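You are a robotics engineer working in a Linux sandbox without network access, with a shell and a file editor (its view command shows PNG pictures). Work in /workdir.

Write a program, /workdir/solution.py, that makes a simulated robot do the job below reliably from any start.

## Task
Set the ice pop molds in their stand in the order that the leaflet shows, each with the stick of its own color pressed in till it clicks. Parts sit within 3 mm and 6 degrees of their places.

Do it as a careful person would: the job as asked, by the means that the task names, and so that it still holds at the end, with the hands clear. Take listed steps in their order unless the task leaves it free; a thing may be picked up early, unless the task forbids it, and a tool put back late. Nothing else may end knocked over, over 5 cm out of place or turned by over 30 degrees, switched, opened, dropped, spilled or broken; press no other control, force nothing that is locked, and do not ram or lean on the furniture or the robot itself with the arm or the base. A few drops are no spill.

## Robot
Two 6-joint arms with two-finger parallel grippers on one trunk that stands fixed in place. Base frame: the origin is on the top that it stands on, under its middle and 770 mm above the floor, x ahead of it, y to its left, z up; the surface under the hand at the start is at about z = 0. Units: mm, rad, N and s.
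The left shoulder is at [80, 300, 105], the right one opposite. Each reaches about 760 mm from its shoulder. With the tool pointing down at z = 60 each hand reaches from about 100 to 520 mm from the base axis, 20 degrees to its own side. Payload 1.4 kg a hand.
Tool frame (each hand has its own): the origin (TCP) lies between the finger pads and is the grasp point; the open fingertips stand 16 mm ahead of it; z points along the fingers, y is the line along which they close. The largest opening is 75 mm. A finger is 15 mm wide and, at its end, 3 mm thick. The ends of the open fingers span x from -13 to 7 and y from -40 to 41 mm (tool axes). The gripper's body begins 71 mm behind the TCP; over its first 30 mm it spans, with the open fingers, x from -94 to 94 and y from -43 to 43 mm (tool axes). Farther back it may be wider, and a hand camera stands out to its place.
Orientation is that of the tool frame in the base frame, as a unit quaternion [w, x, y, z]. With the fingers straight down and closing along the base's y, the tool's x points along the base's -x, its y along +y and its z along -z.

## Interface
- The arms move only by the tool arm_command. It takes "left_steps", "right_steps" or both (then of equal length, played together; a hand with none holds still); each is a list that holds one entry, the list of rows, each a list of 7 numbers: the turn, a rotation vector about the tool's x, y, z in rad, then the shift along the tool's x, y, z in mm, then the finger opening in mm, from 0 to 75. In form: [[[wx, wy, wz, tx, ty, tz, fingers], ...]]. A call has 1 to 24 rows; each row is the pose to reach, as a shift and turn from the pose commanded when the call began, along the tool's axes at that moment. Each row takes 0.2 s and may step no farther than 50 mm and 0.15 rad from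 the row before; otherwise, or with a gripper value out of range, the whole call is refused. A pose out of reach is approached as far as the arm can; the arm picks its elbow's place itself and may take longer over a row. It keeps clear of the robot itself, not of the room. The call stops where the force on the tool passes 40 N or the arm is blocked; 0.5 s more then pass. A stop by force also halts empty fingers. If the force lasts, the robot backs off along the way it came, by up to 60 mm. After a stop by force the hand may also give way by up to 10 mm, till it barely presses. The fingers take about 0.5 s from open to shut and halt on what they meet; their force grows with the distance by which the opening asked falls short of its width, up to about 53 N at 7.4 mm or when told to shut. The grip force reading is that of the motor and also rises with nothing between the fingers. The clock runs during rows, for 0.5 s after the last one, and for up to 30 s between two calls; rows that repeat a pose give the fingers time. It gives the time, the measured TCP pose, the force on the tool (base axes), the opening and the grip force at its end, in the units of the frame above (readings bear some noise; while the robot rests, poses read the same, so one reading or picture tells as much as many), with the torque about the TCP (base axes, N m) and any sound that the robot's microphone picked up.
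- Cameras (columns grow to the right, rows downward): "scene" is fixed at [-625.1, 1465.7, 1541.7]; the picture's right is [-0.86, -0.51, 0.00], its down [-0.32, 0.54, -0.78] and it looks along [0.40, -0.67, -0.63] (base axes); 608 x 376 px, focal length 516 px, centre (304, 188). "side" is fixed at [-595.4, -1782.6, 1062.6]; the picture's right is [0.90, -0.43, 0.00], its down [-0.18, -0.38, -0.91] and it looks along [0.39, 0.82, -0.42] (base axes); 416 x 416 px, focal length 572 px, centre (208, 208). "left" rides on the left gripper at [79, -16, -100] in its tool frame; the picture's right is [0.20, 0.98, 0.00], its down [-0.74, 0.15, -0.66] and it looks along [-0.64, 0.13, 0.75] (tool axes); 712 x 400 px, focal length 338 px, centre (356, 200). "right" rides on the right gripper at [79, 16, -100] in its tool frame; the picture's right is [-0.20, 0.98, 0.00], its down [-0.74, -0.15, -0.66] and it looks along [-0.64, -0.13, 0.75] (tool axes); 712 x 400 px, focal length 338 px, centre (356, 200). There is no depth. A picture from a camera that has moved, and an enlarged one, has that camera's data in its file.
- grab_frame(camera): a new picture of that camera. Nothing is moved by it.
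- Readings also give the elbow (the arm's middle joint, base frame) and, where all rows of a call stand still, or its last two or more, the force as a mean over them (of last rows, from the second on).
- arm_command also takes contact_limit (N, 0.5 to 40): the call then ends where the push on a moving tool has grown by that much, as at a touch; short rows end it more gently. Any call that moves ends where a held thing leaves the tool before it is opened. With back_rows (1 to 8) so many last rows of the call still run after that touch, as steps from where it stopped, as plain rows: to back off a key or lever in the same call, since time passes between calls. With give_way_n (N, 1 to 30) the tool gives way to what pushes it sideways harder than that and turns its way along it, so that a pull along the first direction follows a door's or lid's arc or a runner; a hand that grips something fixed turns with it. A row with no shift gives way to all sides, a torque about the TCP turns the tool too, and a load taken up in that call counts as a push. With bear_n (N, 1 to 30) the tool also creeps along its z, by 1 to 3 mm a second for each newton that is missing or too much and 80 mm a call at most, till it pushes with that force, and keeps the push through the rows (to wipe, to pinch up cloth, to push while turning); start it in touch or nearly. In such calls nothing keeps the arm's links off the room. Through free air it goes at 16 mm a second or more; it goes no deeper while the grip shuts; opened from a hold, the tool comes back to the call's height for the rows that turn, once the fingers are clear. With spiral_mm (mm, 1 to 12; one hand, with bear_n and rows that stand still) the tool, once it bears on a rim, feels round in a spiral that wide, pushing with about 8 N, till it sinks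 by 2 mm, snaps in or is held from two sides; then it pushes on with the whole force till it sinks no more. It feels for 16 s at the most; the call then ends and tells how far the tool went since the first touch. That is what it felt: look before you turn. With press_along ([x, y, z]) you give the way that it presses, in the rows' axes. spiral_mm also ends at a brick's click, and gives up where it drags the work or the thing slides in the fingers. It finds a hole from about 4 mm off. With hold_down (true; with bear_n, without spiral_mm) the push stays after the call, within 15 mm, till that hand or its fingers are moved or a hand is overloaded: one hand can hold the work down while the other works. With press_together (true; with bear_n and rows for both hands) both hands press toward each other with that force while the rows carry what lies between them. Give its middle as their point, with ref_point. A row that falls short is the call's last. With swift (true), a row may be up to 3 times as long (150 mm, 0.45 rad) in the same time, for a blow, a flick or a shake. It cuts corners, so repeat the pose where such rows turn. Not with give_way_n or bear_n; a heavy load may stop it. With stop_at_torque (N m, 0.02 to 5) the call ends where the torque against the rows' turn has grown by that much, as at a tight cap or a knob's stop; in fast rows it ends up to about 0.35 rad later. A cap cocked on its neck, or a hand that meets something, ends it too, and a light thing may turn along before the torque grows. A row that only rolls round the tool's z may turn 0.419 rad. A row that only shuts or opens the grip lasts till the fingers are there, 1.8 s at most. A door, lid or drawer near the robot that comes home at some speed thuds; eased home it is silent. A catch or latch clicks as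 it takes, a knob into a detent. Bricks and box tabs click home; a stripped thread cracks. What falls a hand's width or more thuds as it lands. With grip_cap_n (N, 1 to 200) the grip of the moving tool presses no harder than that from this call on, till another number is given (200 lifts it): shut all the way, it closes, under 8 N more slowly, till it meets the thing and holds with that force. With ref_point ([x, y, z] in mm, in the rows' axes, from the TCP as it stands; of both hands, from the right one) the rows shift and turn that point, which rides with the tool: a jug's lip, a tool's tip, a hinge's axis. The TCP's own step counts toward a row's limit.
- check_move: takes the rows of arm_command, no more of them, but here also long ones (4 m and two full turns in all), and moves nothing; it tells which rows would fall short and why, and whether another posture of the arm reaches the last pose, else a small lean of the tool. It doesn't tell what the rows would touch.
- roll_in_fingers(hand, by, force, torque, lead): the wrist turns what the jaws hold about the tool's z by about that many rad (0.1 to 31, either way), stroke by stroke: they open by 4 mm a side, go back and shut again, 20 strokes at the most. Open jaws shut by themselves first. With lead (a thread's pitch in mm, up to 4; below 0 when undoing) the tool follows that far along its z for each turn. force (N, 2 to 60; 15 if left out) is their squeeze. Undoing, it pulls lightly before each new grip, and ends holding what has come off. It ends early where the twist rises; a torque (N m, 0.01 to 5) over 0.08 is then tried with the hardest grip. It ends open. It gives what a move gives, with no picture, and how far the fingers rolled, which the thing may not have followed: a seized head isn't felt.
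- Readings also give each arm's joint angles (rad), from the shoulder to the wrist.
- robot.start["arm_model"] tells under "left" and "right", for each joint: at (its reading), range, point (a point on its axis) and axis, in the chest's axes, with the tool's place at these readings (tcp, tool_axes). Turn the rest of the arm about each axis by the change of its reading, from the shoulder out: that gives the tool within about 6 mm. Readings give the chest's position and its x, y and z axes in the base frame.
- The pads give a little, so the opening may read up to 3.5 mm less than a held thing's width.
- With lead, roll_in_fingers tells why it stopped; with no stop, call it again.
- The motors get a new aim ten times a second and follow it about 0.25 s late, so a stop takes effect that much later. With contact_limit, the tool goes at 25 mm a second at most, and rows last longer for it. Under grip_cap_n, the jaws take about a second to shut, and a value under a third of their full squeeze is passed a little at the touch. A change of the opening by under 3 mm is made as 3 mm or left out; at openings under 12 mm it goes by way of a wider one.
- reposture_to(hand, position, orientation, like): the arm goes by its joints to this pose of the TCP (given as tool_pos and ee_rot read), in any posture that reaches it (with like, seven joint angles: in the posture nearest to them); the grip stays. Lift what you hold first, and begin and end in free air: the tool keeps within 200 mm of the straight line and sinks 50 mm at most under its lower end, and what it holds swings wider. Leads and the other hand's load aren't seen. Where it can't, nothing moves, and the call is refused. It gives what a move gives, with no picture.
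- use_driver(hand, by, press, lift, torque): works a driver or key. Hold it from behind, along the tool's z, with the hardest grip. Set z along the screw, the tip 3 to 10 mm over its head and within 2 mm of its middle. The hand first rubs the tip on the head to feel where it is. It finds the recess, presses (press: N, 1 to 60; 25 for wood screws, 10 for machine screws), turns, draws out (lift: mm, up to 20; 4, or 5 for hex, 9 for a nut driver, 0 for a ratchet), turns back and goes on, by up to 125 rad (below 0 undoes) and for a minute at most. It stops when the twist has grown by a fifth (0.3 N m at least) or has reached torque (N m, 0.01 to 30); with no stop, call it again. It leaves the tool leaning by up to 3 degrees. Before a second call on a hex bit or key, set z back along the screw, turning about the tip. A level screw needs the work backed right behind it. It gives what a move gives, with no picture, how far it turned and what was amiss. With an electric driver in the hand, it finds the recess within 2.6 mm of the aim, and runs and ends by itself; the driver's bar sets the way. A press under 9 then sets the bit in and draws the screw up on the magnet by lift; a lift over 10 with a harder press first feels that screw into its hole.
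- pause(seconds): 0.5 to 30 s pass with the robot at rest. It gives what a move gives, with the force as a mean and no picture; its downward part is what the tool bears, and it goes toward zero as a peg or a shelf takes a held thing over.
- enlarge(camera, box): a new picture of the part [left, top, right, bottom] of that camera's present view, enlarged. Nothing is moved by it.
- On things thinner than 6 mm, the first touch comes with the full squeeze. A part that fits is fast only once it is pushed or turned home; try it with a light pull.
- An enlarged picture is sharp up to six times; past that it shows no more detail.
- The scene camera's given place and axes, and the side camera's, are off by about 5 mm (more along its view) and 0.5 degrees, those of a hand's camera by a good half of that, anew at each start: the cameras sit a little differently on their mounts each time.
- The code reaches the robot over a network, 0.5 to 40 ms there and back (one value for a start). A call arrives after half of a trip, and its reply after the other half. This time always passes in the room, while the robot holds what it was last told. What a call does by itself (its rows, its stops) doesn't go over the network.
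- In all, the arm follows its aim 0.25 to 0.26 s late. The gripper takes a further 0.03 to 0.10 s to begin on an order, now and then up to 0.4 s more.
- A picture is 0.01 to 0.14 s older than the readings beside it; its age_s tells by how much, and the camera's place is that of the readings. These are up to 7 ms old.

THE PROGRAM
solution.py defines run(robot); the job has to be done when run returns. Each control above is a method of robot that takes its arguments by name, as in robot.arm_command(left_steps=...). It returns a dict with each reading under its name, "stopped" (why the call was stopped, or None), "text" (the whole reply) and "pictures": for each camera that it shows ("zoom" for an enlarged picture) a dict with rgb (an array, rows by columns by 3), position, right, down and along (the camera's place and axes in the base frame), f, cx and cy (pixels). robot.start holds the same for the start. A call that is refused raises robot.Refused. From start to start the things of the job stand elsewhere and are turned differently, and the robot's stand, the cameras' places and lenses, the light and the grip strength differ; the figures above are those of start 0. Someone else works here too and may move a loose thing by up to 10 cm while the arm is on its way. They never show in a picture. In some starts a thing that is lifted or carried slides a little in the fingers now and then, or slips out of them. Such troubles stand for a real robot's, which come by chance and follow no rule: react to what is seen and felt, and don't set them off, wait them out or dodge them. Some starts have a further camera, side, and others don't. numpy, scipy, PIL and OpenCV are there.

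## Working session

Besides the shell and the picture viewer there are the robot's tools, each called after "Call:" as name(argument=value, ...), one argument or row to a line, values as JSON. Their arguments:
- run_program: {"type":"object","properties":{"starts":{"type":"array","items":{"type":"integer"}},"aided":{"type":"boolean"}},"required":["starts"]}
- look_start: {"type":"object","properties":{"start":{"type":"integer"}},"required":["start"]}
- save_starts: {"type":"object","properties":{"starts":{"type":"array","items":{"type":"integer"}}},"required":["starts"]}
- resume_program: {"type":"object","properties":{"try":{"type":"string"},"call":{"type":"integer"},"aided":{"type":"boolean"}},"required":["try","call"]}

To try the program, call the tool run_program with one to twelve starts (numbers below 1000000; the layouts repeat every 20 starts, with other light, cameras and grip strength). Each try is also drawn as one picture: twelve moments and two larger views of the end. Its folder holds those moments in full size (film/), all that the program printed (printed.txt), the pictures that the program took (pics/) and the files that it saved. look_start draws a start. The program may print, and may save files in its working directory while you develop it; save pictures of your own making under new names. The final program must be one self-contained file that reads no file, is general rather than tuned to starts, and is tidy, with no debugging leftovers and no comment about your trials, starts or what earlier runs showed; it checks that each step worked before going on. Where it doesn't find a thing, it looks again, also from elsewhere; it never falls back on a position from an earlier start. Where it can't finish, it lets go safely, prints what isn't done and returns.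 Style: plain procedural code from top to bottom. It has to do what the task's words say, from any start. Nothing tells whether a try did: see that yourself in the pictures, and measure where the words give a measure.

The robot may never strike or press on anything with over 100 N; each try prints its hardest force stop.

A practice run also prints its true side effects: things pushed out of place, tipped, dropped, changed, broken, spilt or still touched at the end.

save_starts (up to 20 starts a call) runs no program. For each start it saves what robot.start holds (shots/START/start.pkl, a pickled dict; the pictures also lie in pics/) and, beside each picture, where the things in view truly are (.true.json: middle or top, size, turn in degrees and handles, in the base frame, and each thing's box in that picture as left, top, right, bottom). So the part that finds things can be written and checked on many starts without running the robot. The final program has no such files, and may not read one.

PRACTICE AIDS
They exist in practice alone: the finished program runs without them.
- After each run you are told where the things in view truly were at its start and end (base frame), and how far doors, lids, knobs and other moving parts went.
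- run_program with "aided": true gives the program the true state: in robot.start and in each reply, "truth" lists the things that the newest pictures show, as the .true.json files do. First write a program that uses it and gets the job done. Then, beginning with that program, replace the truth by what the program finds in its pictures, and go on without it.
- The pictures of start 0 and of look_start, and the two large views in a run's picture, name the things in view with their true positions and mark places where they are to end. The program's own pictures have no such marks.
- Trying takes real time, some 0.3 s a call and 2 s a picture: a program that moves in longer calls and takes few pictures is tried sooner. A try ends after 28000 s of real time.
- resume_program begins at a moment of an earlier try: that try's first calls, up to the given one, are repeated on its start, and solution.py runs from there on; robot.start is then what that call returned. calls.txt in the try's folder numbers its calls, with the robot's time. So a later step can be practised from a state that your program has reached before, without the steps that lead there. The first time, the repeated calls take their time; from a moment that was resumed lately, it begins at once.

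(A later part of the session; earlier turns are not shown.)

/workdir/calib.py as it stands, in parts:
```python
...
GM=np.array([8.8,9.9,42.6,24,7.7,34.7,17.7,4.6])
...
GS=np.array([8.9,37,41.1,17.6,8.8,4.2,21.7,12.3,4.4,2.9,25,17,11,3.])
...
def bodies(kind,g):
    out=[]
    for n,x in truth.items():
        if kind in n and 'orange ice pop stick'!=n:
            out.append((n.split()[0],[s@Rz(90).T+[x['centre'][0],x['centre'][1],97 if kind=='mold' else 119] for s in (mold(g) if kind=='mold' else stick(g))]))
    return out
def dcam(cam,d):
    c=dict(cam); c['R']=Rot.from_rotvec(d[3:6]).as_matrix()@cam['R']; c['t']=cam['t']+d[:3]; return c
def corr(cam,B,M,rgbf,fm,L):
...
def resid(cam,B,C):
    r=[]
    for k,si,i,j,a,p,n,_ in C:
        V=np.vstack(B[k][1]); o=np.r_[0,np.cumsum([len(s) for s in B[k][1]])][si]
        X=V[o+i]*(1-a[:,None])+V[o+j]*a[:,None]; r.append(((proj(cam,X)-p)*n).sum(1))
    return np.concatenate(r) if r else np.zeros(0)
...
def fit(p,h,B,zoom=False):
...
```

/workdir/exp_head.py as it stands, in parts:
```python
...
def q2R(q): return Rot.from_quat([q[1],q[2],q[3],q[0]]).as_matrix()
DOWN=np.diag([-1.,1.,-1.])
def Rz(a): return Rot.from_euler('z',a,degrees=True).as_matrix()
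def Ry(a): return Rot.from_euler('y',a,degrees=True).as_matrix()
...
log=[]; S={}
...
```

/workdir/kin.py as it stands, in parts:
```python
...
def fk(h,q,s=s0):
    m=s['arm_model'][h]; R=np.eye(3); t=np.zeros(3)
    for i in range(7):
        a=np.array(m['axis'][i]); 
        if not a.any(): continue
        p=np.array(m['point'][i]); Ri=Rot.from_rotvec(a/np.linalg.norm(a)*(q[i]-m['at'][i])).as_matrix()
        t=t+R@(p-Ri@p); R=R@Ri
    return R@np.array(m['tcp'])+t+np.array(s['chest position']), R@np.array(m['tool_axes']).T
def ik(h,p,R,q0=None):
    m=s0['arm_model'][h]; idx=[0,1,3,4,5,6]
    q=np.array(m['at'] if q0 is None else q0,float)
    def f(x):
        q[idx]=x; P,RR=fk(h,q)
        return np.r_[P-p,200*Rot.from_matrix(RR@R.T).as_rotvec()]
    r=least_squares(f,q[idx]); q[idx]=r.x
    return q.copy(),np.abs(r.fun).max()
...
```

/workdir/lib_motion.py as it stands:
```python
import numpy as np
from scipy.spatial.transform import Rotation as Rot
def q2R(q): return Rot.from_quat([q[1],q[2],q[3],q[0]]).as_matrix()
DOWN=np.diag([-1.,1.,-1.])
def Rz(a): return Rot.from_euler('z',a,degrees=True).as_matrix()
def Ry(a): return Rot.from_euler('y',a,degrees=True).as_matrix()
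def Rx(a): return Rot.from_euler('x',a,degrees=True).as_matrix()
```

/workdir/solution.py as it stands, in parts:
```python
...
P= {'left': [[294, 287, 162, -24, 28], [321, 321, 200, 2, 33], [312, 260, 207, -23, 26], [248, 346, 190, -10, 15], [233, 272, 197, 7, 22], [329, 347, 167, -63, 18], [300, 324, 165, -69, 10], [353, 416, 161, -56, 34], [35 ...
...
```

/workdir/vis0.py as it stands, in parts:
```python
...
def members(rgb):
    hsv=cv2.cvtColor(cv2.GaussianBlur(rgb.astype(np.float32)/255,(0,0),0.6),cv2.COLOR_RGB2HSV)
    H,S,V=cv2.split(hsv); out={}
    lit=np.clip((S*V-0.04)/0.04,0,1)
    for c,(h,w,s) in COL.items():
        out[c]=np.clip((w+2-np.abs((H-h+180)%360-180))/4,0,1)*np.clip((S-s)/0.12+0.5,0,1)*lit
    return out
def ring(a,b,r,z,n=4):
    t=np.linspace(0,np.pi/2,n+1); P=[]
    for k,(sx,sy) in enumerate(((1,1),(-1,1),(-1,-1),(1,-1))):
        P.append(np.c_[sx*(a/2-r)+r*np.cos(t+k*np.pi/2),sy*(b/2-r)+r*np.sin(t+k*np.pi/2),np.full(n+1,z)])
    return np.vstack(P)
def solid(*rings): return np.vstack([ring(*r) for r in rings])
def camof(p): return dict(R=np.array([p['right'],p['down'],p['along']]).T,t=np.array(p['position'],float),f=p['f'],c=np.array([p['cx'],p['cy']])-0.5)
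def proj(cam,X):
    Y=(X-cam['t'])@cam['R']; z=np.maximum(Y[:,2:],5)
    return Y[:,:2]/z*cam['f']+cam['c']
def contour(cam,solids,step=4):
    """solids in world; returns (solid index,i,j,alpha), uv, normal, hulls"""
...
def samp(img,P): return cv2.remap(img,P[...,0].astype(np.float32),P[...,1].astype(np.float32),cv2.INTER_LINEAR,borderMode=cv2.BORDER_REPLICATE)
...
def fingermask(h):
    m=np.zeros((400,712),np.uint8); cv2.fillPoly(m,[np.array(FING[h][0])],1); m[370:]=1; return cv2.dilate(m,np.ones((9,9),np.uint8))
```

View /workdir/v/a.png

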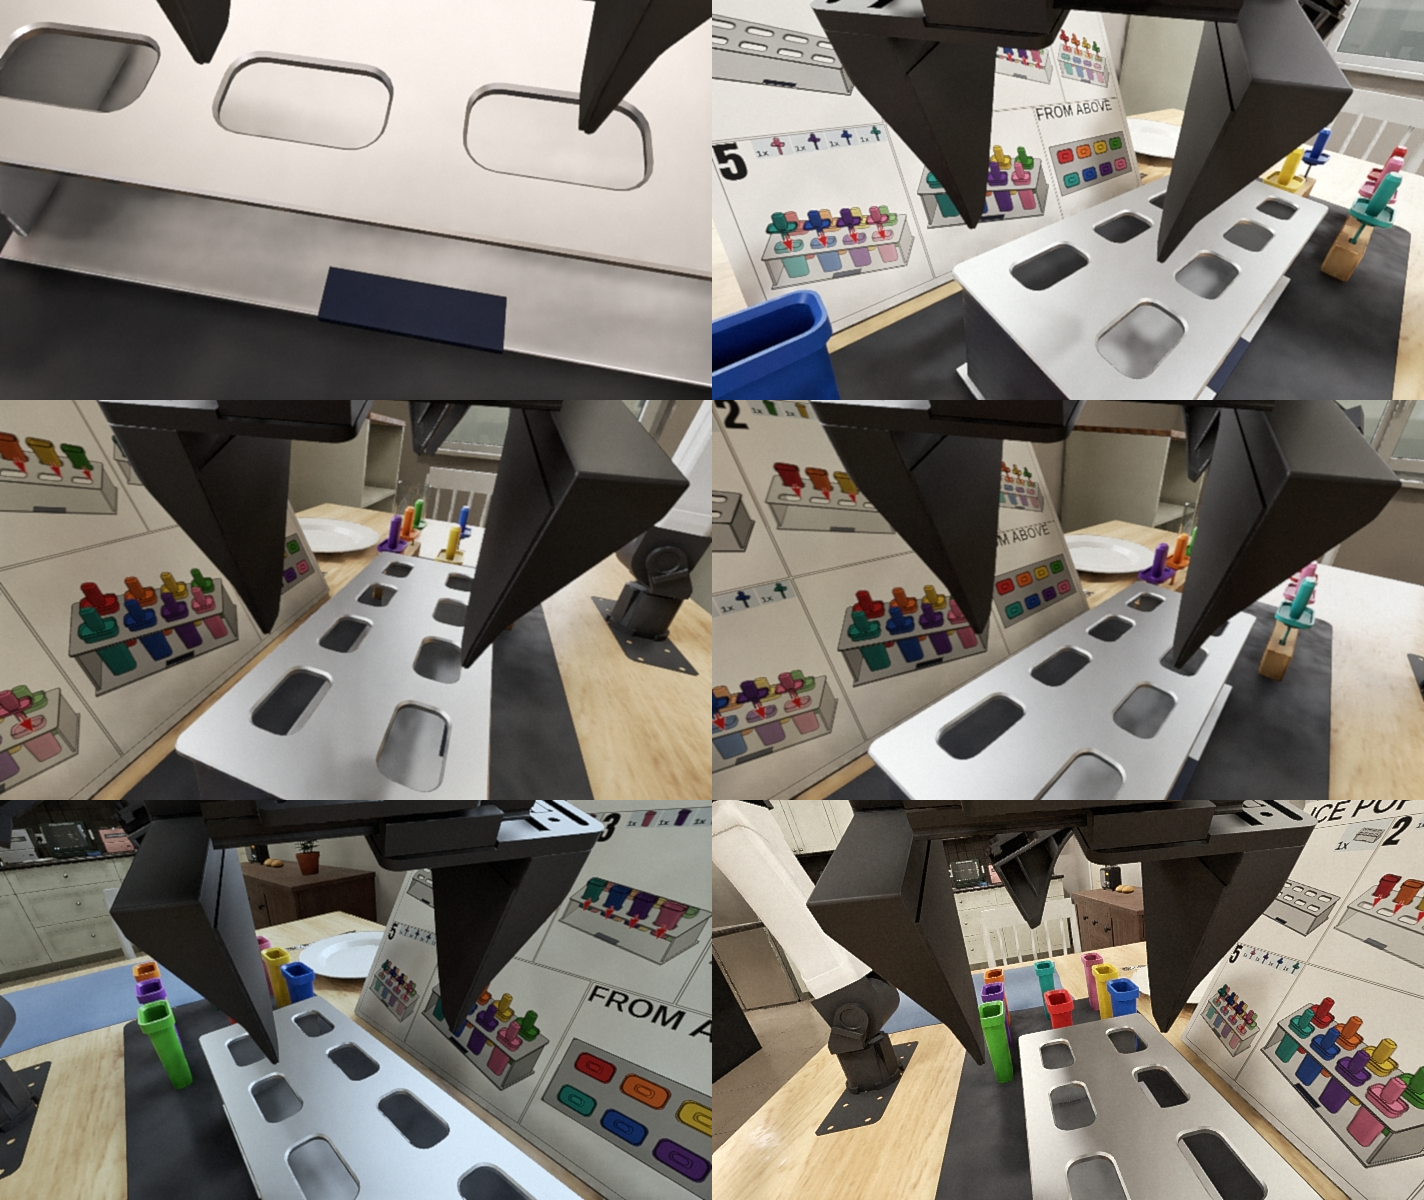

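```bash
cd /workdir; rm -f v/a.png; cat > calib2.py <<'EOF'
from calib import *
# stand params: cx,cy,yaw,z, L,W,r, px,py, a,b,r, c, t
GT=np.array([324,5,0,95, 298,120,5, 66,61, 45,26,8, 1.2,2.5])
def stand(g):
    S=[solid((g[4],g[5],g[6],0),(g[4],g[5],g[6],-g[13]))]
    for i in (-1.5,-.5,.5,1.5):
        for j in (-.5,.5):
            o=[i*g[7],j*g[8],0]
            S+=[ring(g[9],g[10],g[11],-g[12])+o,ring(g[9]+2*g[12],g[10]+2*g[12],g[11]+g[12],0)+o]
    return [s@Rz(90+g[2]).T+[g[0],g[1],g[3]] for s in S]
def inside(p,u):
    d=np.roll(u,-1,0)-u; n=np.c_[d[:,1],-d[:,0]]/(np.linalg.norm(d,axis=1)[:,None]+1e-9)
    return (p@n.T-(u*n).sum(1)).max(1)
def scorr(cam,S,gray,occ,L):
    H,W=occ.shape; parts=[]
    for k,s in enumerate(S):
        if k==0:
            U=proj(cam,s[:20]); i=np.arange(20); j=np.roll(i,-1); ii=[];jj=[];aa=[]
            for e in range(20):
                m=max(1,int(np.linalg.norm(s[j[e]]-s[e])/3)); ii+=[e]*m; jj+=[j[e]]*m; aa+=list((np.arange(m)+.5)/m)
            i,j,a=np.array(ii),np.array(jj),np.array(aa); X=s[i]*(1-a[:,None])+s[j]*a[:,None]
            p=proj(cam,X); d=proj(cam,X+(s[j]-s[i])*.01)-p; n=np.c_[-d[:,1],d[:,0]]/np.linalg.norm(d,axis=1)[:,None]
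            ok=(X-cam['t'])@cam['R'][:,2]>30
            parts.append([np.zeros(ok.sum(),int),i[ok],j[ok],a[ok],p[ok],n[ok]]); continue
        if ((s-cam['t'])@cam['R'][:,2]).min()<30: continue
        (si,i,j,a,p,n),_=contour(cam,[s],3); u=proj(cam,S[k+1 if k%2 else k-1]).astype(np.float32)
        ok=inside(p,cv2.convexHull(u)[:,0])<0
        parts.append([si[ok]+k,i[ok],j[ok],a[ok],p[ok],-n[ok]])
    si,i,j,a,p,n=[np.concatenate(x) for x in zip(*parts)]
    ok=(p[:,0]>4)&(p[:,0]<W-5)&(p[:,1]>4)&(p[:,1]<H-5); ok[ok]=occ[p[ok,1].astype(int),p[ok,0].astype(int)]==0
    si,i,j,a,p,n=[x[ok] for x in (si,i,j,a,p,n)]
    if len(p)<5: return None
    s=np.arange(-L-2,L+2.01); v=samp(gray,p[:,None]+s[None,:,None]*n[:,None]); g=v[:,:-2]-v[:,2:]
    k=1+np.argmax(np.minimum(g[:,1:-1],.3+.2*g[:,1:-1])*(1-.5*(s[2:-2]/L)**2),1); r=np.arange(len(p)); A,Bq,C=g[r,k-1],g[r,k],g[r,k+1]
    off=s[k+1]+np.clip(.5*(A-C)/np.minimum(A-2*Bq+C,-1e-6),-.7,.7); ok=Bq>.08
    return (si[ok],i[ok],j[ok],a[ok],(p+n*off[:,None])[ok],n[ok],len(p))
def allbodies(gt): return bodies('mold',GM)+bodies('stick',GS)+[('stand',stand(gt))]
BB=bodies('mold',GM)+bodies('stick',GS)
def fit2(p,h,gt,cam,Ls=(16,12,8,6,4,3,3)):
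    M=members(p['rgb']); rgbf=p['rgb'].astype(np.float32); fm=fingermask(h); gray=np.log(cv2.GaussianBlur(rgbf.min(2),(0,0),.6)+20)
    B=BB+[('stand',stand(gt))]; occ=fm|cv2.dilate((sum(M.values())>.5).astype(np.uint8),np.ones((5,5)))
    for L in Ls:
        C=[c for c in corr(cam,BB,M,rgbf,fm,L) if np.linalg.norm(BB[c[0]][1][0].mean(0)-cam['t'])<330]; s=scorr(cam,B[-1][1],gray,occ,L)
        if s: C.append((len(B)-1,)+s)
        r=least_squares(lambda d:np.r_[resid(dcam(cam,d),B,C),d[:3]/3],np.zeros(6),loss='cauchy',f_scale=max(.7,L/4),x_scale=[1,1,1,.005,.005,.005],max_nfev=8)
        cam=dcam(cam,r.x)
    return cam,C,r.fun
from kin import fk
def mount(s,h):
    p=s['pictures'][h]; R=q2R(s[h+'_ee_rot']); C=np.array([p['right'],p['down'],p['along']]).T
    return R.T@C, R.T@(p['position']-np.array(s[h+'_tool_pos']))
IDX=[0,1,3,4,5,6]
def armcam(r,h,s,x):
    st=r['state']; q=np.array(st[h+'_joint angles']); p0,R0=fk(h,q,s); q2=q.copy(); q2[IDX]+=x[:6]; p1,R1=fk(h,q2,s)
    cam=camof(r['pictures'][h]); D=R1@R0.T; cam['t']=p1+D@(cam['t']-p0)+R1@x[6:9]; cam['R']=D@cam['R']; return cam
if __name__=='__main__':
  for run,sn in (('006_start1',1),('006_start6',6)):
    s=pickle.load(open(f'shots/{sn}/start.pkl','rb')); log=pickle.load(open(f'runs/{run}/log.pkl','rb')); gt=GT.copy(); F=[]
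    for h,kind,g in (('left','mold',GM),('right','stick',GS)):
        recs=[r for r in log if h in r['pictures']]; got=[]
        for k,r in enumerate(recs[:10]): got.append((r,fit(r['pictures'][h],h,bodies(kind,g))[1]))
        def armres(x): return np.concatenate([np.r_[armcam(r,h,s,x)['t']-c['t'],200*Rot.from_matrix(armcam(r,h,s,x)['R']@c['R'].T).as_rotvec()] for r,c in got]+[x[:6]*20,x[6:9]/2])
        x=least_squares(armres,np.zeros(9),loss='soft_l1').x; print(run,h,np.degrees(x[:6]),x[6:],np.abs(armres(x)[:60]).reshape(-1,6).mean(0))
        F+=[[h,r,armcam(r,h,s,x)] for r in recs]
    for it in range(3):
        R_=[fit2(r['pictures'][h],h,gt,c,Ls=(16,12,8,6,4,3,3) if it==0 else (6,4,3)) for h,r,c in F]
        for f,x in zip(F,R_): f[2]=x[0]
        use=[x for x in R_ if x[1][-1][0]==len(BB) and np.median(abs(x[2]))<1.2]
        def fun(x):
            B=BB+[('stand',stand(x[:14]))]; return np.concatenate([resid(dcam(f[0],x[14+6*k:14+6*k+6]*[1,1,1,.005,.005,.005]),B,f[1]) for k,f in enumerate(use)]+[(x[:14]-gt)*0.5])
        from scipy.sparse import lil_matrix
        ns=[len(f[2])-3 for f in use]; Sp=lil_matrix((sum(ns)+14,14+6*len(use))); Sp[:,:14]=1; o=0
        for k,n in enumerate(ns): Sp[o:o+n,14+6*k:14+6*k+6]=1; o+=n
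        r=least_squares(fun,np.r_[gt,np.zeros(6*len(use))],loss='cauchy',f_scale=.7,jac_sparsity=Sp,max_nfev=25); gt=r.x[:14]; print(len(use),gt,np.median(abs(r.fun)))
    print([round(float(np.median(abs(x[2]))),1) for x in R_])
    pickle.dump((F,gt,[np.median(abs(x[2])) for x in R_]),open(f'fit_{run}.pkl','wb'))
EOF
time python3 calib2.py
```

```text
006_start1 left [ 0.52  1.07 -0.28  1.86  1.11  2.34] [-0.75  0.89  0.78] [0.59 1.38 0.92 0.31 0.37 0.53]
006_start1 right [-1.12  0.1  -1.55  1.61 -1.96 -3.59] [1.85 3.86 1.33] [0.58 1.26 1.13 1.3  1.14 0.66]
48 [324.37   5.51   0.03  94.92 297.46 120.55   5.05  66.28  60.48  44.36  24.31   8.21   1.03   2.5 ] 0.5080919184097653
48 [324.48   5.75   0.03  94.91 297.23 120.66   5.08  66.36  60.47  44.25  24.24   8.15   1.02   2.5 ] 0.4610561672099049
48 [324.61   6.04   0.04  94.87 296.86 120.78   5.12  66.42  60.5   44.16  24.22   8.05   0.99   2.5 ] 0.44356002449963605
[0.5, 0.3, 0.6, 0.4, 0.3, 0.3, 0.5, 0.4, 0.4, 0.5, 0.6, 0.5, 0.7, 0.4, 0.6, 0.3, 0.6, 0.3, 0.4, 0.4, 0.7, 0.4, 0.6, 0.5, 0.6, 0.5, 0.6, 0.6, 0.6, 0.6, 0.6, 0.8, 0.6, 0.7, 0.7, 0.4, 0.3, 0.4, 0.4, 0.3, 0.3, 0.2, 0.2, 0.2, 0.2, 0.5, 0.4, 0.3, 0.4, 0.4]
006_start6 left [ 0.56  1.24 -0.5   0.84  1.21 -1.96] [-5.31  2.53  3.63] [0.48 1.79 0.96 0.74 1.58 0.94]
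006_start6 right [-1.63 -3.78  0.44 -1.22 -0.92  0.96] [ 7.37  8.01 -0.37] [2.02 1.72 4.37 2.66 2.08 0.7 ]
48 [324.28   5.15  -0.03  94.95 297.25 120.65   5.19  66.71  60.76  44.11  24.78   8.28   1.15   2.5 ] 0.5775347291650229
47 [324.46   5.26  -0.07  94.93 296.66 121.02   5.29  66.99  60.68  44.14  24.51   8.08   1.11   2.5 ] 0.5009452230457955
48 [324.63   5.35  -0.09  94.89 296.17 121.26   5.39  67.19  60.73  44.21  24.49   7.93   1.05   2.5 ] 0.46728978151704126
[0.4, 0.3, 0.4, 0.5, 0.7, 0.4, 0.6, 0.6, 0.4, 0.5, 0.5, 0.5, 0.5, 0.4, 0.4, 0.3, 0.5, 0.5, 0.3, 0.4, 0.7, 0.4, 0.6, 0.5, 0.7, 0.4, 0.7, 0.3, 0.6, 0.7, 0.7, 0.7, 0.7, 0.7, 1.0, 0.3, 0.4, 0.4, 0.3, 0.3, 0.4, 0.3, 1.1, 0.4, 0.2, 0.4, 0.4, 0.6, 0.4, 0.5]
real	1m20.271s
user	1m31.510s
sys	0m1.180s
```

```bash
cd /workdir; rm -f v/a.png; cat > calib3.py <<'EOF'
from calib2 import *
D={run:pickle.load(open(f'fit_{run}.pkl','rb')) for run in ('006_start1','006_start6')}
F=[f for run in D for f in D[run][0]]; gt=D['006_start6'][1].copy()
SC=np.array([1,1,1,.005,.005,.005])
for it in range(6):
    R_=[fit2(r['pictures'][h],h,gt,c,Ls=(8,5,3) if it<3 else (4,3)) for h,r,c in F]
    for f,x in zip(F,R_): f[2]=x[0]
    use=[x for x in R_ if x[1][-1][0]==len(BB) and np.median(abs(x[2]))<1.0]
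    Bs=[BB+[('stand',stand(gt+.01*e))] for e in np.eye(14)]; B=BB+[('stand',stand(gt))]
    A=np.eye(14)*.5; b=np.zeros(14)
    for cam,C,_ in use:
        r0=resid(cam,B,C); Jg=np.array([(resid(cam,x,C)-r0)/.01 for x in Bs]).T; Jc=np.array([(resid(dcam(cam,.01*e*SC),B,C)-r0)/.01 for e in np.eye(6)]).T
        w=1/(1+(r0/.8)**2)**.5; r0=r0*w; Jg=Jg*w[:,None]; Jc=Jc*w[:,None]
        K=np.linalg.solve(Jc.T@Jc+1e-3*np.eye(6),Jc.T); Jg=Jg-Jc@(K@Jg); r0=r0-Jc@(K@r0); A+=Jg.T@Jg; b+=Jg.T@r0
    gt=gt-1.5*np.linalg.solve(A,b); print(len(use),gt,np.mean([np.median(abs(x[2])) for x in use]))
pickle.dump((F,gt,[np.median(abs(x[2])) for x in R_]),open('fit_all.pkl','wb'))
ims=[]
for k in (13,67,91,72):
    h,r,cam=F[k]; im=cv2.resize(r['pictures'][h]['rgb'][:,:,::-1],None,fx=1.5,fy=1.5,interpolation=cv2.INTER_CUBIC)
    for s in [stand(gt)[0][:20]]+stand(gt)[1::2]:
        if ((s-cam['t'])@cam['R'][:,2]).min()>10: cv2.polylines(im,[((proj(cam,s)+.5)*1.5*16-8).astype(np.int32)],True,(0,0,255),1,cv2.LINE_AA,4)
    ims.append(im[::-1,::-1][200:,150:900])
cv2.imwrite('v/a.png',np.vstack([np.hstack(ims[:2]),np.hstack(ims[2:])]))
EOF
time python3 calib3.py
```

```text
95 [325.19   7.06  -0.05  94.85 293.64 121.42   6.5   66.81  60.79  44.04  24.4    7.81   1.03   2.5 ] 0.4712037782415754
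95 [325.29   8.38  -0.01  94.88 291.42 121.17   6.68  66.44  60.64  43.85  24.31   7.74   0.97   2.5 ] 0.43003336818784166
94 [325.26   9.25   0.02  94.89 289.84 120.96   6.73  66.17  60.52  43.77  24.25   7.77   0.91   2.5 ] 0.39957840816555606
94 [325.26   9.71   0.04  94.86 288.96 120.86   6.56  66.    60.45  43.69  24.23   7.77   0.87   2.5 ] 0.3816487306240886
95 [325.26   9.89   0.05  94.84 288.66 120.83   6.48  65.93  60.44  43.64  24.22   7.76   0.86   2.5 ] 0.3797237927392201
95 [325.27   9.93   0.05  94.83 288.61 120.83   6.49  65.91  60.44  43.63  24.22   7.76   0.85   2.5 ] 0.3830072513981016
real	0m50.551s
user	0m49.216s
sys	0m1.599s
```

View /workdir/v/a.png

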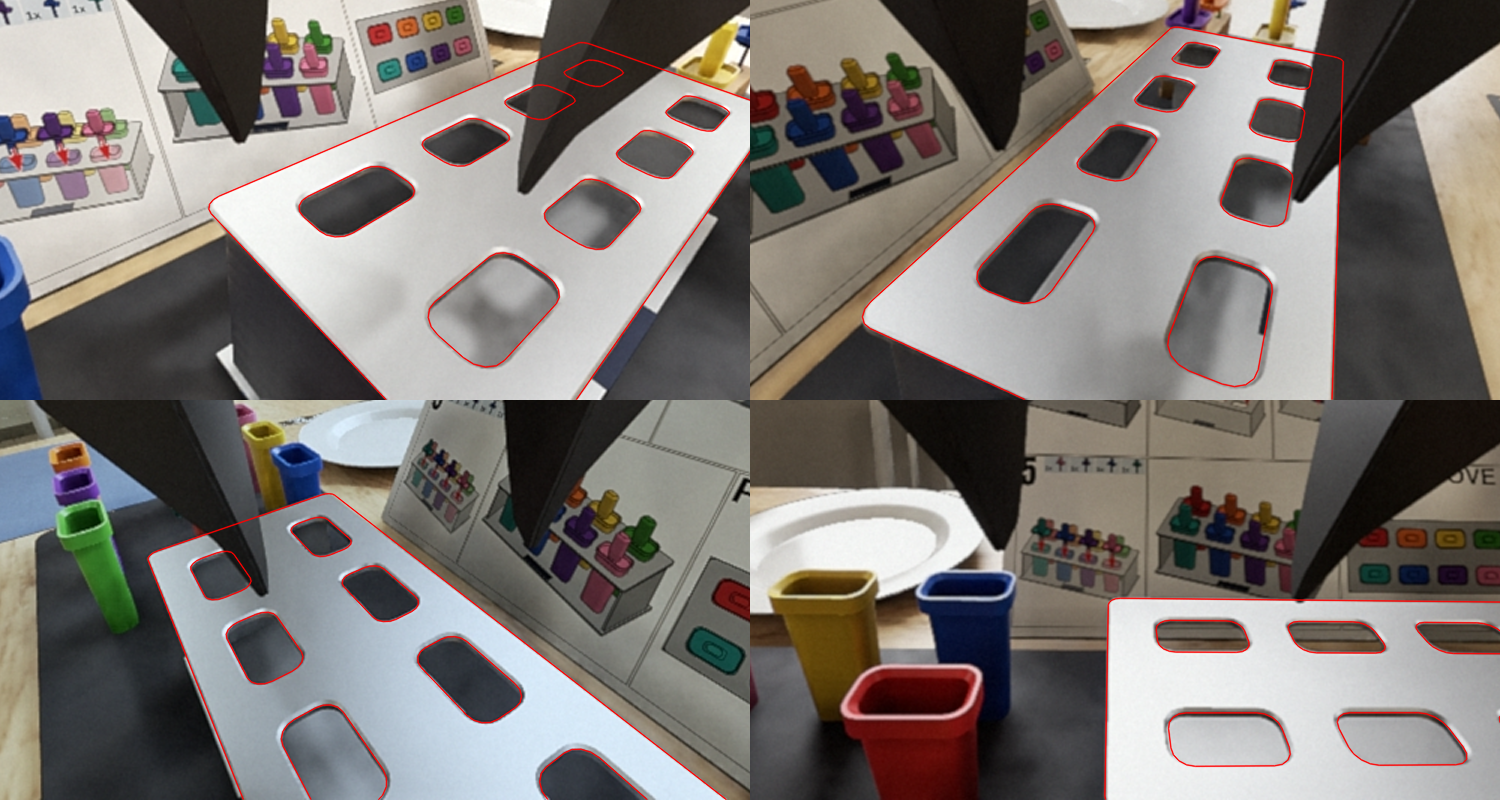

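```bash
cd /workdir; cat > t3.py <<'EOF'
from calib2 import *
F,gt,med=pickle.load(open('fit_all.pkl','rb'))
def chain(h,q,s):
    m=s['arm_model'][h]; R=np.eye(3); t=np.zeros(3); A=[];P=[]
    for i in IDX:
        a=np.array(m['axis'][i]); a/=np.linalg.norm(a); p=np.array(m['point'][i]); A.append(R@a); P.append(R@p+t+np.array(s['chest position']))
        Ri=Rot.from_rotvec(a*(q[i]-m['at'][i])).as_matrix(); t=t+R@(p-Ri@p); R=R@Ri
    return np.array(A),np.array(P),R@np.array(m['tcp'])+t+np.array(s['chest position']),R@np.array(m['tool_axes']).T
def grav(A,P,tcp,R):
    coms=[(P[1]+P[2])/2,(P[2]+P[3])/2,P[4],P[5],tcp-R[:,2]*100-R[:,0]*40]; ms=[1.3,1.0,.4,.4,.7]
    return np.array([sum(A[j]@np.cross(c-P[j],[0,0,-9.81e-3*m]) for k,(c,m) in enumerate(zip(coms,ms)) if k+1>=j) for j in range(6)])
if __name__=='__main__':
  for blk,(sn,h) in enumerate(((1,'left'),(1,'right'),(6,'left'),(6,'right'))):
    s=pickle.load(open(f'shots/{sn}/start.pkl','rb')); rows=[]; qp=None
    for (hh,r,cam),m in zip(F[25*blk:25*blk+25],med[25*blk:]):
        q=np.array(r['state'][h+'_joint angles']); A,P,tcp,R=chain(h,q,s); c0=camof(r['pictures'][h])
        sg=np.sign(q-qp)[IDX] if qp is not None else np.zeros(6); qp=q
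        X=c0['t']+c0['R'][:,2]*150; Xt=cam['t']+cam['R'][:,2]*150
        y=np.r_[Xt-X,150*Rot.from_matrix(cam['R']@c0['R'].T).as_rotvec()]
        J=np.vstack([np.cross(A,X-P).T,150*A.T])*np.pi/180
        Mt=np.vstack([R,np.zeros((3,3))]); Mr=np.vstack([np.cross(R.T,X-c0['t']).T,150*R])*np.pi/180
        Bs=np.vstack([np.eye(3),np.zeros((3,3))]); Br=np.vstack([np.cross(np.eye(3),X-P[0]).T,150*np.eye(3)])*np.pi/180
        if m<.75: rows.append((y,dict(off=J,mt=Mt,mr=Mr,grav=J*grav(A,P,tcp,R),back=J*sg,base=Bs,br=Br,gain=J*(q[IDX]-np.array(s['arm_model'][h]['at'])[IDX]))))
    print(sn,h,len(rows))
    sig=dict(off=3,mt=3,mr=.5,grav=.5,back=.5,base=3,br=.5,gain=1)
    for keys in (['off','mt','mr'],['off','mt','mr','grav'],['off','mt','mr','back'],['off','mt','mr','gain'],['off','mt','mr','base','br'],['off','mt','mr','grav','back'],list(sig)):
        Y=np.concatenate([y for y,_ in rows]); A=np.vstack([np.hstack([d[k]*sig[k] for k in keys]) for _,d in rows]); w=np.ones(len(Y))
        for it in range(5):
            x=np.linalg.solve((A.T*w)@A+.5*np.eye(A.shape[1]),(A.T*w)@Y); e=Y-A@x; w=1/(1+(e/1.5)**2)
        print('  ',' '.join(keys).ljust(36),np.abs(e).reshape(-1,6).mean(0))
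        if keys[-2:]==['grav','back']:
            o=0
            for k in keys: n=rows[0][1][k].shape[1]; print('          ',k,x[o:o+n]*sig[k]); o+=n
EOF
python3 t3.py
```

```text
1 left 25
   off mt mr                            [1.22 2.81 0.76 0.89 0.42 0.39]
   off mt mr grav                       [1.09 2.87 0.55 0.93 0.47 0.37]
   off mt mr back                       [1.25 2.23 0.73 0.84 0.43 0.29]
   off mt mr gain                       [0.73 0.93 0.67 0.98 0.4  0.82]
   off mt mr base br                    [0.45 0.45 0.43 0.36 0.38 0.41]
   off mt mr grav back                  [1.1  2.3  0.56 0.87 0.42 0.29]
           off [-0.45  0.7  -1.81  1.85  1.06  1.35]
           mt [-2.81  0.45  0.35]
           mr [-0.02 -0.03 -0.04]
           grav [ 0.   -0.01  0.38  0.26  0.3   0.  ]
           back [-0.21 -0.08 -0.06 -0.02 -0.16 -0.06]
   off mt mr grav back base br gain     [0.32 0.24 0.28 0.31 0.31 0.24]
1 right 25
   off mt mr                            [0.52 0.97 0.68 0.8  0.62 0.48]
   off mt mr grav                       [0.47 0.95 0.59 0.8  0.47 0.47]
   off mt mr back                       [0.52 0.81 0.65 0.84 0.55 0.39]
   off mt mr gain                       [0.45 0.62 0.69 0.83 0.46 0.56]
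   off mt mr base br                    [0.38 0.6  0.32 0.55 0.56 0.46]
   off mt mr grav back                  [0.44 0.81 0.51 0.82 0.45 0.38]
           off [-0.9  -0.03 -2.65  0.87 -1.77 -3.37]
           mt [ 2.52  3.18 -1.07]
           mr [ 0.18 -0.09 -0.27]
           grav [0.   0.05 0.34 0.23 0.28 0.  ]
           back [-0.1  -0.04  0.02 -0.03  0.02 -0.07]
   off mt mr grav back base br gain     [0.32 0.31 0.38 0.54 0.41 0.31]
6 left 25
   off mt mr                            [1.16 2.38 0.63 1.15 0.68 0.55]
   off mt mr grav                       [1.05 2.35 0.55 1.2  0.63 0.53]
   off mt mr back                       [1.25 1.67 0.59 1.06 0.71 0.4 ]
   off mt mr gain                       [0.61 0.71 0.42 1.27 0.62 1.03]
   off mt mr base br                    [0.56 0.61 0.61 0.53 0.7  0.58]
   off mt mr grav back                  [1.14 1.74 0.55 1.11 0.66 0.39]
           off [ 0.09  0.95 -0.73  0.8   1.27 -2.45]
           mt [-6.25  2.31  4.23]
           mr [-0.66 -0.1  -0.02]
           grav [ 0.   -0.02  0.1   0.47  0.15  0.  ]
           back [-0.22 -0.06 -0.05 -0.02 -0.18 -0.04]
   off mt mr grav back base br gain     [0.56 0.36 0.46 0.48 0.69 0.46]
6 right 24
   off mt mr                            [5.17 6.11 5.65 2.37 3.21 1.15]
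   off mt mr grav                       [5.09 6.19 5.03 2.15 3.26 1.14]
   off mt mr back                       [5.15 5.97 5.59 2.37 3.29 1.1 ]
   off mt mr gain                       [5.32 3.61 5.01 2.05 3.32 1.95]
   off mt mr base br                    [4.79 2.64 4.51 2.21 3.18 1.1 ]
   off mt mr grav back                  [4.89 6.07 5.09 2.2  3.14 1.09]
           off [-0.56 -4.35 -0.29 -0.87 -0.67  2.36]
           mt [ 9.57 13.19  5.7 ]
           mr [ 0.08  0.35 -0.64]
           grav [ 0.    0.38 -0.23  0.41 -0.06  0.  ]
           back [-0.15 -0.21 -0.11 -0.01 -0.22 -0.07]
   off mt mr grav back base br gain     [4.61 2.3  4.48 2.09 3.12 1.01]
```

```bash
cd /workdir; cat > t4.py <<'EOF'
from t3 import *
import kin
def ikn(h,s,p,R,q):
    q=q.copy()
    for it in range(8):
        A,P,t,Rr=chain(h,q,s); J=np.vstack([np.cross(A,t-P).T,A.T]); q[IDX]+=np.linalg.solve(J,np.r_[p-t,Rot.from_matrix(R@Rr.T).as_rotvec()])
    return q
for run,sn in (('006_start1',1),('006_start6',6)):
    s=pickle.load(open(f'shots/{sn}/start.pkl','rb')); log=pickle.load(open(f'runs/{run}/log.pkl','rb'))
    for h,sg in (('left',1),('right',-1)):
        M=[r for r in log if 'cmd' in r and r['cmd'][0]==h]
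        p0=np.array(s['arm_model'][h]['tcp'])+s['chest position']; R0=np.array(s['arm_model'][h]['tool_axes']).T; R0=Rot.from_matrix(R0).as_matrix()
        E=[];S_=[];G=[];qp=np.array(s[h+'_joint angles'])
        for r in M:
            _,p,R=r['cmd']; D=R0@DOWN.T; pc=p0+D@(p-[400,300*sg,130]); Rc=D@R
            q=np.array(r[h+'_joint angles']); qc=ikn(h,s,pc,Rc,q); E.append(np.degrees(qc-q)[IDX]); S_.append(np.sign(q-qp)[IDX]*(abs(q-qp)[IDX]>.03)); qp=q; G.append(grav(*chain(h,q,s)))
        E,S_,G=map(np.array,(E,S_,G)); out=[]
        for j in range(6):
            ok=S_[:,j]!=0; A=np.c_[np.ones(ok.sum()),S_[ok,j]]; x=np.linalg.lstsq(A,E[ok,j],rcond=None)[0]; out.append('%.2f%+.2f(%.2f)'%(x[0],x[1],np.std(E[ok,j]-A@x)))
        print(run,h,*out)
s=kin.s0; rg=np.array(s['arm_model']['left']['range'])
def ori(az,t): return Rz(az)@Ry(-t)@DOWN
def mint(h,p,az):
    ok=[]
    for t in range(-10,61,2):
        q,e=kin.ik(h,np.array(p,float),ori(az,t))
        if e<.5 and (q[IDX]>rg[IDX,0]+[.05,.05,.25,.05,.05,.05]).all() and (q[IDX]<rg[IDX,1]-.05).all(): ok.append(t)
    return (ok[0],ok[-1]) if ok else None
for x in (355,295):
    for y in (-109,-89,-23,43,109): print(x,y,[mint('left',(x,y,z),-90) for z in (110,150,200,220)])
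for p in ((393,380),(393,230),(237,380),(237,230),(450,400)): print(p,[mint('left',p+(z,),-90) for z in (100,150,210)])
EOF
python3 t4.py
```

```text
006_start1 left 0.06+0.19(0.27) 0.10+0.21(0.26) -0.07+0.27(0.34) 0.06+0.24(0.36) 0.04+0.17(0.20) 0.08+0.22(0.28)
006_start1 right -0.11+0.05(0.15) 0.08+0.26(0.18) -0.12+0.26(0.27) 0.04+0.10(0.23) -0.02+0.11(0.15) -0.07+0.13(0.18)
006_start6 left 0.05+0.12(0.17) -0.03+0.12(0.22) 0.01+0.22(0.31) 0.00+0.17(0.29) 0.02+0.17(0.16) 0.02+0.13(0.25)
006_start6 right -0.01+0.16(0.17) 0.13+0.19(0.27) -0.18+0.27(0.28) 0.12+0.08(0.25) -0.06+0.14(0.16) -0.03+0.18(0.22)
355 -109 [(20, 60), (28, 60), (36, 60), (40, 60)]
355 -89 [(18, 60), (24, 60), (32, 60), (36, 60)]
355 -23 [(8, 60), (16, 60), (26, 60), (30, 60)]
355 43 [(-2, 60), (8, 60), (22, 60), (28, 60)]
355 109 [(-10, 60), (2, 60), (22, 60), (30, 60)]
295 -109 [(14, 60), (20, 60), (28, 60), (32, 60)]
295 -89 [(10, 60), (16, 60), (26, 60), (30, 60)]
295 -23 [(2, 60), (10, 60), (20, 60), (24, 60)]
295 43 [(-6, 60), (2, 60), (16, 60), (22, 60)]
295 109 [(-10, 60), (-2, 60), (16, 60), (22, 60)]
(393, 380) [(-10, 30), (-10, 6), None]
(393, 230) [(-10, 60), (-4, 54), None]
(237, 380) [(-10, 14), (-10, 0), None]
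(237, 230) [(-10, 56), (-8, 42), None]
(450, 400) [(-10, 18), (-10, -10), None]
```

```bash
cd /workdir; cat > t5.py <<'EOF'
from t3 import *
import kin
s=kin.s0; rg=np.array(s['arm_model']['left']['range'])
def ori(az,t): return Rz(az)@Ry(-t)@DOWN
def feas(p,R):
    q,e=kin.ik('left',np.array(p,float),R)
    return e<.5 and (q[IDX]>rg[IDX,0]+[.05,.05,.25,.05,.05,.05]).all() and (q[IDX]<rg[IDX,1]-.05).all()
def mint(p,az):
    ok=[t for t in range(0,61,3) if feas(p,ori(az,t))]
    return (ok[0],ok[-1]) if ok else None
def extra(p,az,t):
    a=np.degrees(np.arctan2(p[1]-300,p[0]-60))
    for e in range(0,50,3):
        if feas(p,Rz(a)@Ry(-e)@Rz(-a)@ori(az,t)): return e
for x in (355,295):
    for y in (-109,-89,-43,-23,43,109): print(x,y,[mint((x,y,z),0) for z in (110,135,150)],'extra at tilt 30:',[extra((x,y,z),0,30) for z in (110,135,170,205,225)],'az-90',[extra((x,y,z),-90,30) for z in (110,135,170,205,225)])
for p in ((393,380),(393,230),(237,380),(237,230),(450,400)): print(p,[mint(p+(z,),0) for z in (100,150,210)])
for p in ((392,360),(392,285),(392,210),(316,360),(316,210),(237,360),(237,285),(237,210)): print(p,[mint(p+(z,),-90) for z in (105,145)],[mint(p+(z,),90) for z in (105,145)])
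EOF
python3 t5.py
```

```text
355 -109 [(27, 60), (30, 60), (33, 60)] extra at tilt 30: [0, 0, 6, 12, 15] az-90 [0, 0, 0, 6, 9]
355 -89 [(21, 60), (27, 60), (30, 60)] extra at tilt 30: [0, 0, 3, 9, 12] az-90 [0, 0, 0, 3, 6]
355 -43 [(12, 60), (18, 60), (21, 60)] extra at tilt 30: [0, 0, 0, 3, 6] az-90 [0, 0, 0, 0, 3]
355 -23 [(9, 60), (12, 60), (18, 60)] extra at tilt 30: [0, 0, 0, 0, 3] az-90 [0, 0, 0, 0, 3]
355 43 [(0, 60), (6, 60), (9, 60)] extra at tilt 30: [0, 0, 0, 0, 0] az-90 [0, 0, 0, 0, 0]
355 109 [(0, 60), (0, 60), (3, 60)] extra at tilt 30: [0, 0, 0, 0, 0] az-90 [0, 0, 0, 0, 3]
295 -109 [(18, 60), (24, 60), (30, 60)] extra at tilt 30: [0, 0, 3, 9, 12] az-90 [0, 0, 0, 0, 3]
295 -89 [(12, 60), (21, 60), (24, 60)] extra at tilt 30: [0, 0, 0, 6, 9] az-90 [0, 0, 0, 0, 0]
295 -43 [(3, 60), (9, 60), (15, 60)] extra at tilt 30: [0, 0, 0, 0, 6] az-90 [0, 0, 0, 0, 0]
295 -23 [(0, 60), (6, 60), (12, 60)] extra at tilt 30: [0, 0, 0, 0, 3] az-90 [0, 0, 0, 0, 0]
295 43 [(0, 60), (0, 60), (3, 60)] extra at tilt 30: [0, 0, 0, 0, 0] az-90 [0, 0, 0, 0, 0]
295 109 [(0, 60), (0, 60), (0, 60)] extra at tilt 30: [0, 0, 0, 0, 0] az-90 [0, 0, 0, 0, 0]
(393, 380) [(0, 60), (3, 60), (15, 60)]
(393, 230) [(0, 60), (3, 60), (15, 60)]
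(237, 380) [(0, 60), (0, 60), (15, 60)]
(237, 230) [(0, 60), (0, 60), (15, 60)]
(450, 400) [(0, 60), (9, 60), (21, 60)]
(392, 360) [(0, 30), (0, 12)] [(0, 60), (0, 51)]
(392, 285) [(0, 48), (0, 30)] [(0, 42), (0, 21)]
(392, 210) [(0, 60), (0, 60)] [(0, 24), (0, 6)]
(316, 360) [(0, 27), (0, 15)] [(0, 57), (0, 51)]
(316, 210) [(0, 60), (0, 60)] [(0, 21), (0, 12)]
(237, 360) [(0, 18), (0, 3)] [(0, 54), (0, 39)]
(237, 285) [(0, 39), (0, 18)] [(0, 33), (0, 9)]
(237, 210) [(0, 60), (0, 54)] [(0, 9), (0, 3)]
```

```bash
cd /workdir; rm -f v/a.png; cat > fing.py <<'EOF'
from calib2 import *
# sections: z, xback, xfront, inner, outer thickness
GF=np.array([13,-5,5,0,2.5, -15,-26,7,0,7, -48,-52,9,0,28, 16,27,3.])
def fingers(g,w):
    def sec(z,xb,xf,i,o,xo=None): return [(xb,i,z),(xf,i,z),(xf if xo is None else xo,o,z),(xb,i+2,z)]
    a=sec(*g[0:5]); b=sec(*g[5:10]); c=sec(*g[10:15],xo=g[17]); d=sec(-69,-60,g[15],g[13],g[16])
    S=[np.array(a+b),np.array(b+c+d)]
    return [(s+[0,w/2,0])*[1,sg,1] for sg in (1,-1) for s in S]
def mcam(h):
    sg=1 if h=='left' else -1
    C=np.array([[.2025*sg,.9793,0],[-.738,.1526*sg,-.6573],[-.6437,.1331*sg,.7536]]).T
    return dict(R=Rot.from_matrix(C).as_matrix(),t=np.array([79,-16.5*sg,-100.5]),f=337.5,c=np.array([355.5,199.5]))
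def fcorr(cam,S,gray,L):
    (si,i,j,a,p,n),_=contour(cam,S,4); ok=(p[:,1]<325)&(p[:,0]>5); si,i,j,a,p,n=[x[ok] for x in (si,i,j,a,p,n)]
    s=np.arange(-L-2,L+2.01); v=samp(gray,p[:,None]+s[None,:,None]*n[:,None]); g=v[:,2:]-v[:,:-2]
    k=1+np.argmax(np.minimum(g[:,1:-1],30+.3*g[:,1:-1])*(1-.5*(s[2:-2]/L)**2),1); r=np.arange(len(p)); A,Bq,C=g[r,k-1],g[r,k],g[r,k+1]
    off=s[k+1]+np.clip(.5*(A-C)/np.minimum(A-2*Bq+C,-1e-6),-.7,.7); ok=Bq>15
    return [(0,si[ok],i[ok],j[ok],a[ok],(p+n*off[:,None])[ok],n[ok],len(p))]
SC=np.array([2,2,2,.004,.004,.004])
if __name__=='__main__':
    D=[]
    for i in range(20):
        s=pickle.load(open(f'shots/{i}/start.pkl','rb'))
        for h in ('left','right'): D.append([h,s['pictures'][h]['rgb'],75,np.zeros(6),mount(s,h)[1]-mcam(h)['t'],i])
    g=GF.copy(); n=len(g)
    for it,L in enumerate((14,12,10,8,6,4,4,3,3,3)):
        A=np.eye(n)*.3; b=(g-GF)*.03; meds=[]
        for d in D:
            h,rgb,w,x=d[:4]; gray=cv2.GaussianBlur(rgb.max(2).astype(np.float32),(0,0),.6); B=[('',fingers(g,w))]
            cam=dcam(mcam(h),x*SC); C=fcorr(cam,B[0][1],gray,L); r0=resid(cam,B,C); meds.append(np.median(abs(r0)))
            Jg=np.array([(resid(cam,[('',fingers(g+.01*e,w))],C)-r0)/.01 for e in np.eye(n)]).T; Jc=np.array([(resid(dcam(mcam(h),(x+.01*e)*SC),B,C)-r0)/.01 for e in np.eye(6)]).T
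            wt=.4/(1+(r0/max(.8,L/4))**2)**.5; r0=np.r_[r0*wt,x]; Jg=np.vstack([Jg*wt[:,None],np.zeros((6,n))]); Jc=np.vstack([Jc*wt[:,None],np.eye(6)])
            K=np.linalg.solve(Jc.T@Jc,Jc.T); d[3]=x-K@r0; Jg=Jg-Jc@(K@Jg); r0=r0-Jc@(K@r0); A+=Jg.T@Jg; b+=Jg.T@r0
        if it>0: g=g-np.linalg.solve(A,b)
        if it>6: print(g,np.mean(meds),np.max(meds))
    X=np.array([d[3]*SC for d in D]); Y=np.array([d[4] for d in D]); print(X.mean(0),X.std(0)*[1,1,1,57,57,57],Y.std(0),[np.corrcoef(X[:,k],Y[:,k])[0,1] for k in range(3)]); print(X[[2,3,12,13]])
    ims=[]
    r=[r for r in pickle.load(open('runs/004_start1/log.pkl','rb')) if 'right' in r['pictures']][-1]
    for h,rgb,w,x in (D[2][:4],['right',r['pictures']['right']['rgb'],r['state']['right_gripper_width'],D[3][3]]):
        im=cv2.resize(rgb[:,:,::-1],None,fx=2,fy=2,interpolation=cv2.INTER_CUBIC)
        for q in contour(dcam(mcam(h),x*SC),fingers(g,w),2)[0][4]: cv2.circle(im,(int(q[0]*2+1),int(q[1]*2+1)),1,(0,0,255),-1)
        ims.append(im[220:,100:1300]); print(w)
    cv2.imwrite('v/a.png',np.vstack(ims))
EOF
python3 fing.py
```

```text
[ 12.44  -3.5    8.13  -0.83   1.89 -13.28 -25.81   8.08  -0.1    6.47 -44.54 -54.82   9.     2.23  22.47   7.44  30.25   4.99] 0.19607185013207687 0.4900653064143289
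[ 12.51  -3.59   8.06  -0.8    1.93 -13.22 -25.91   7.98  -0.07   6.53 -44.69 -55.09   9.     2.27  22.35   7.49  30.19   5.17] 0.17746320124171094 0.3814818858443043
[ 12.48  -3.61   8.04  -0.8    1.93 -13.24 -25.93   7.94  -0.06   6.55 -44.88 -55.28   9.     2.3   22.34   7.61  30.02   5.25] 0.16804736116365646 0.34358835217352224
[ 0.03 -0.05  0.38 -0.    0.    0.  ] [1.99 1.61 2.48 0.12 0.05 0.06] [1.17 1.   0.24] [np.float64(-0.14881050063771264), np.float64(-0.02695812205923802), np.float64(-0.1552052225656071)]
[[ 1.22 -0.6   1.1  -0.    0.    0.  ]
 [ 2.57  2.22 -3.    0.   -0.   -0.  ]
 [-2.74  3.94  4.61 -0.    0.    0.  ]
 [ 3.44  3.67 -4.54 -0.    0.   -0.  ]]
75
20.1
```

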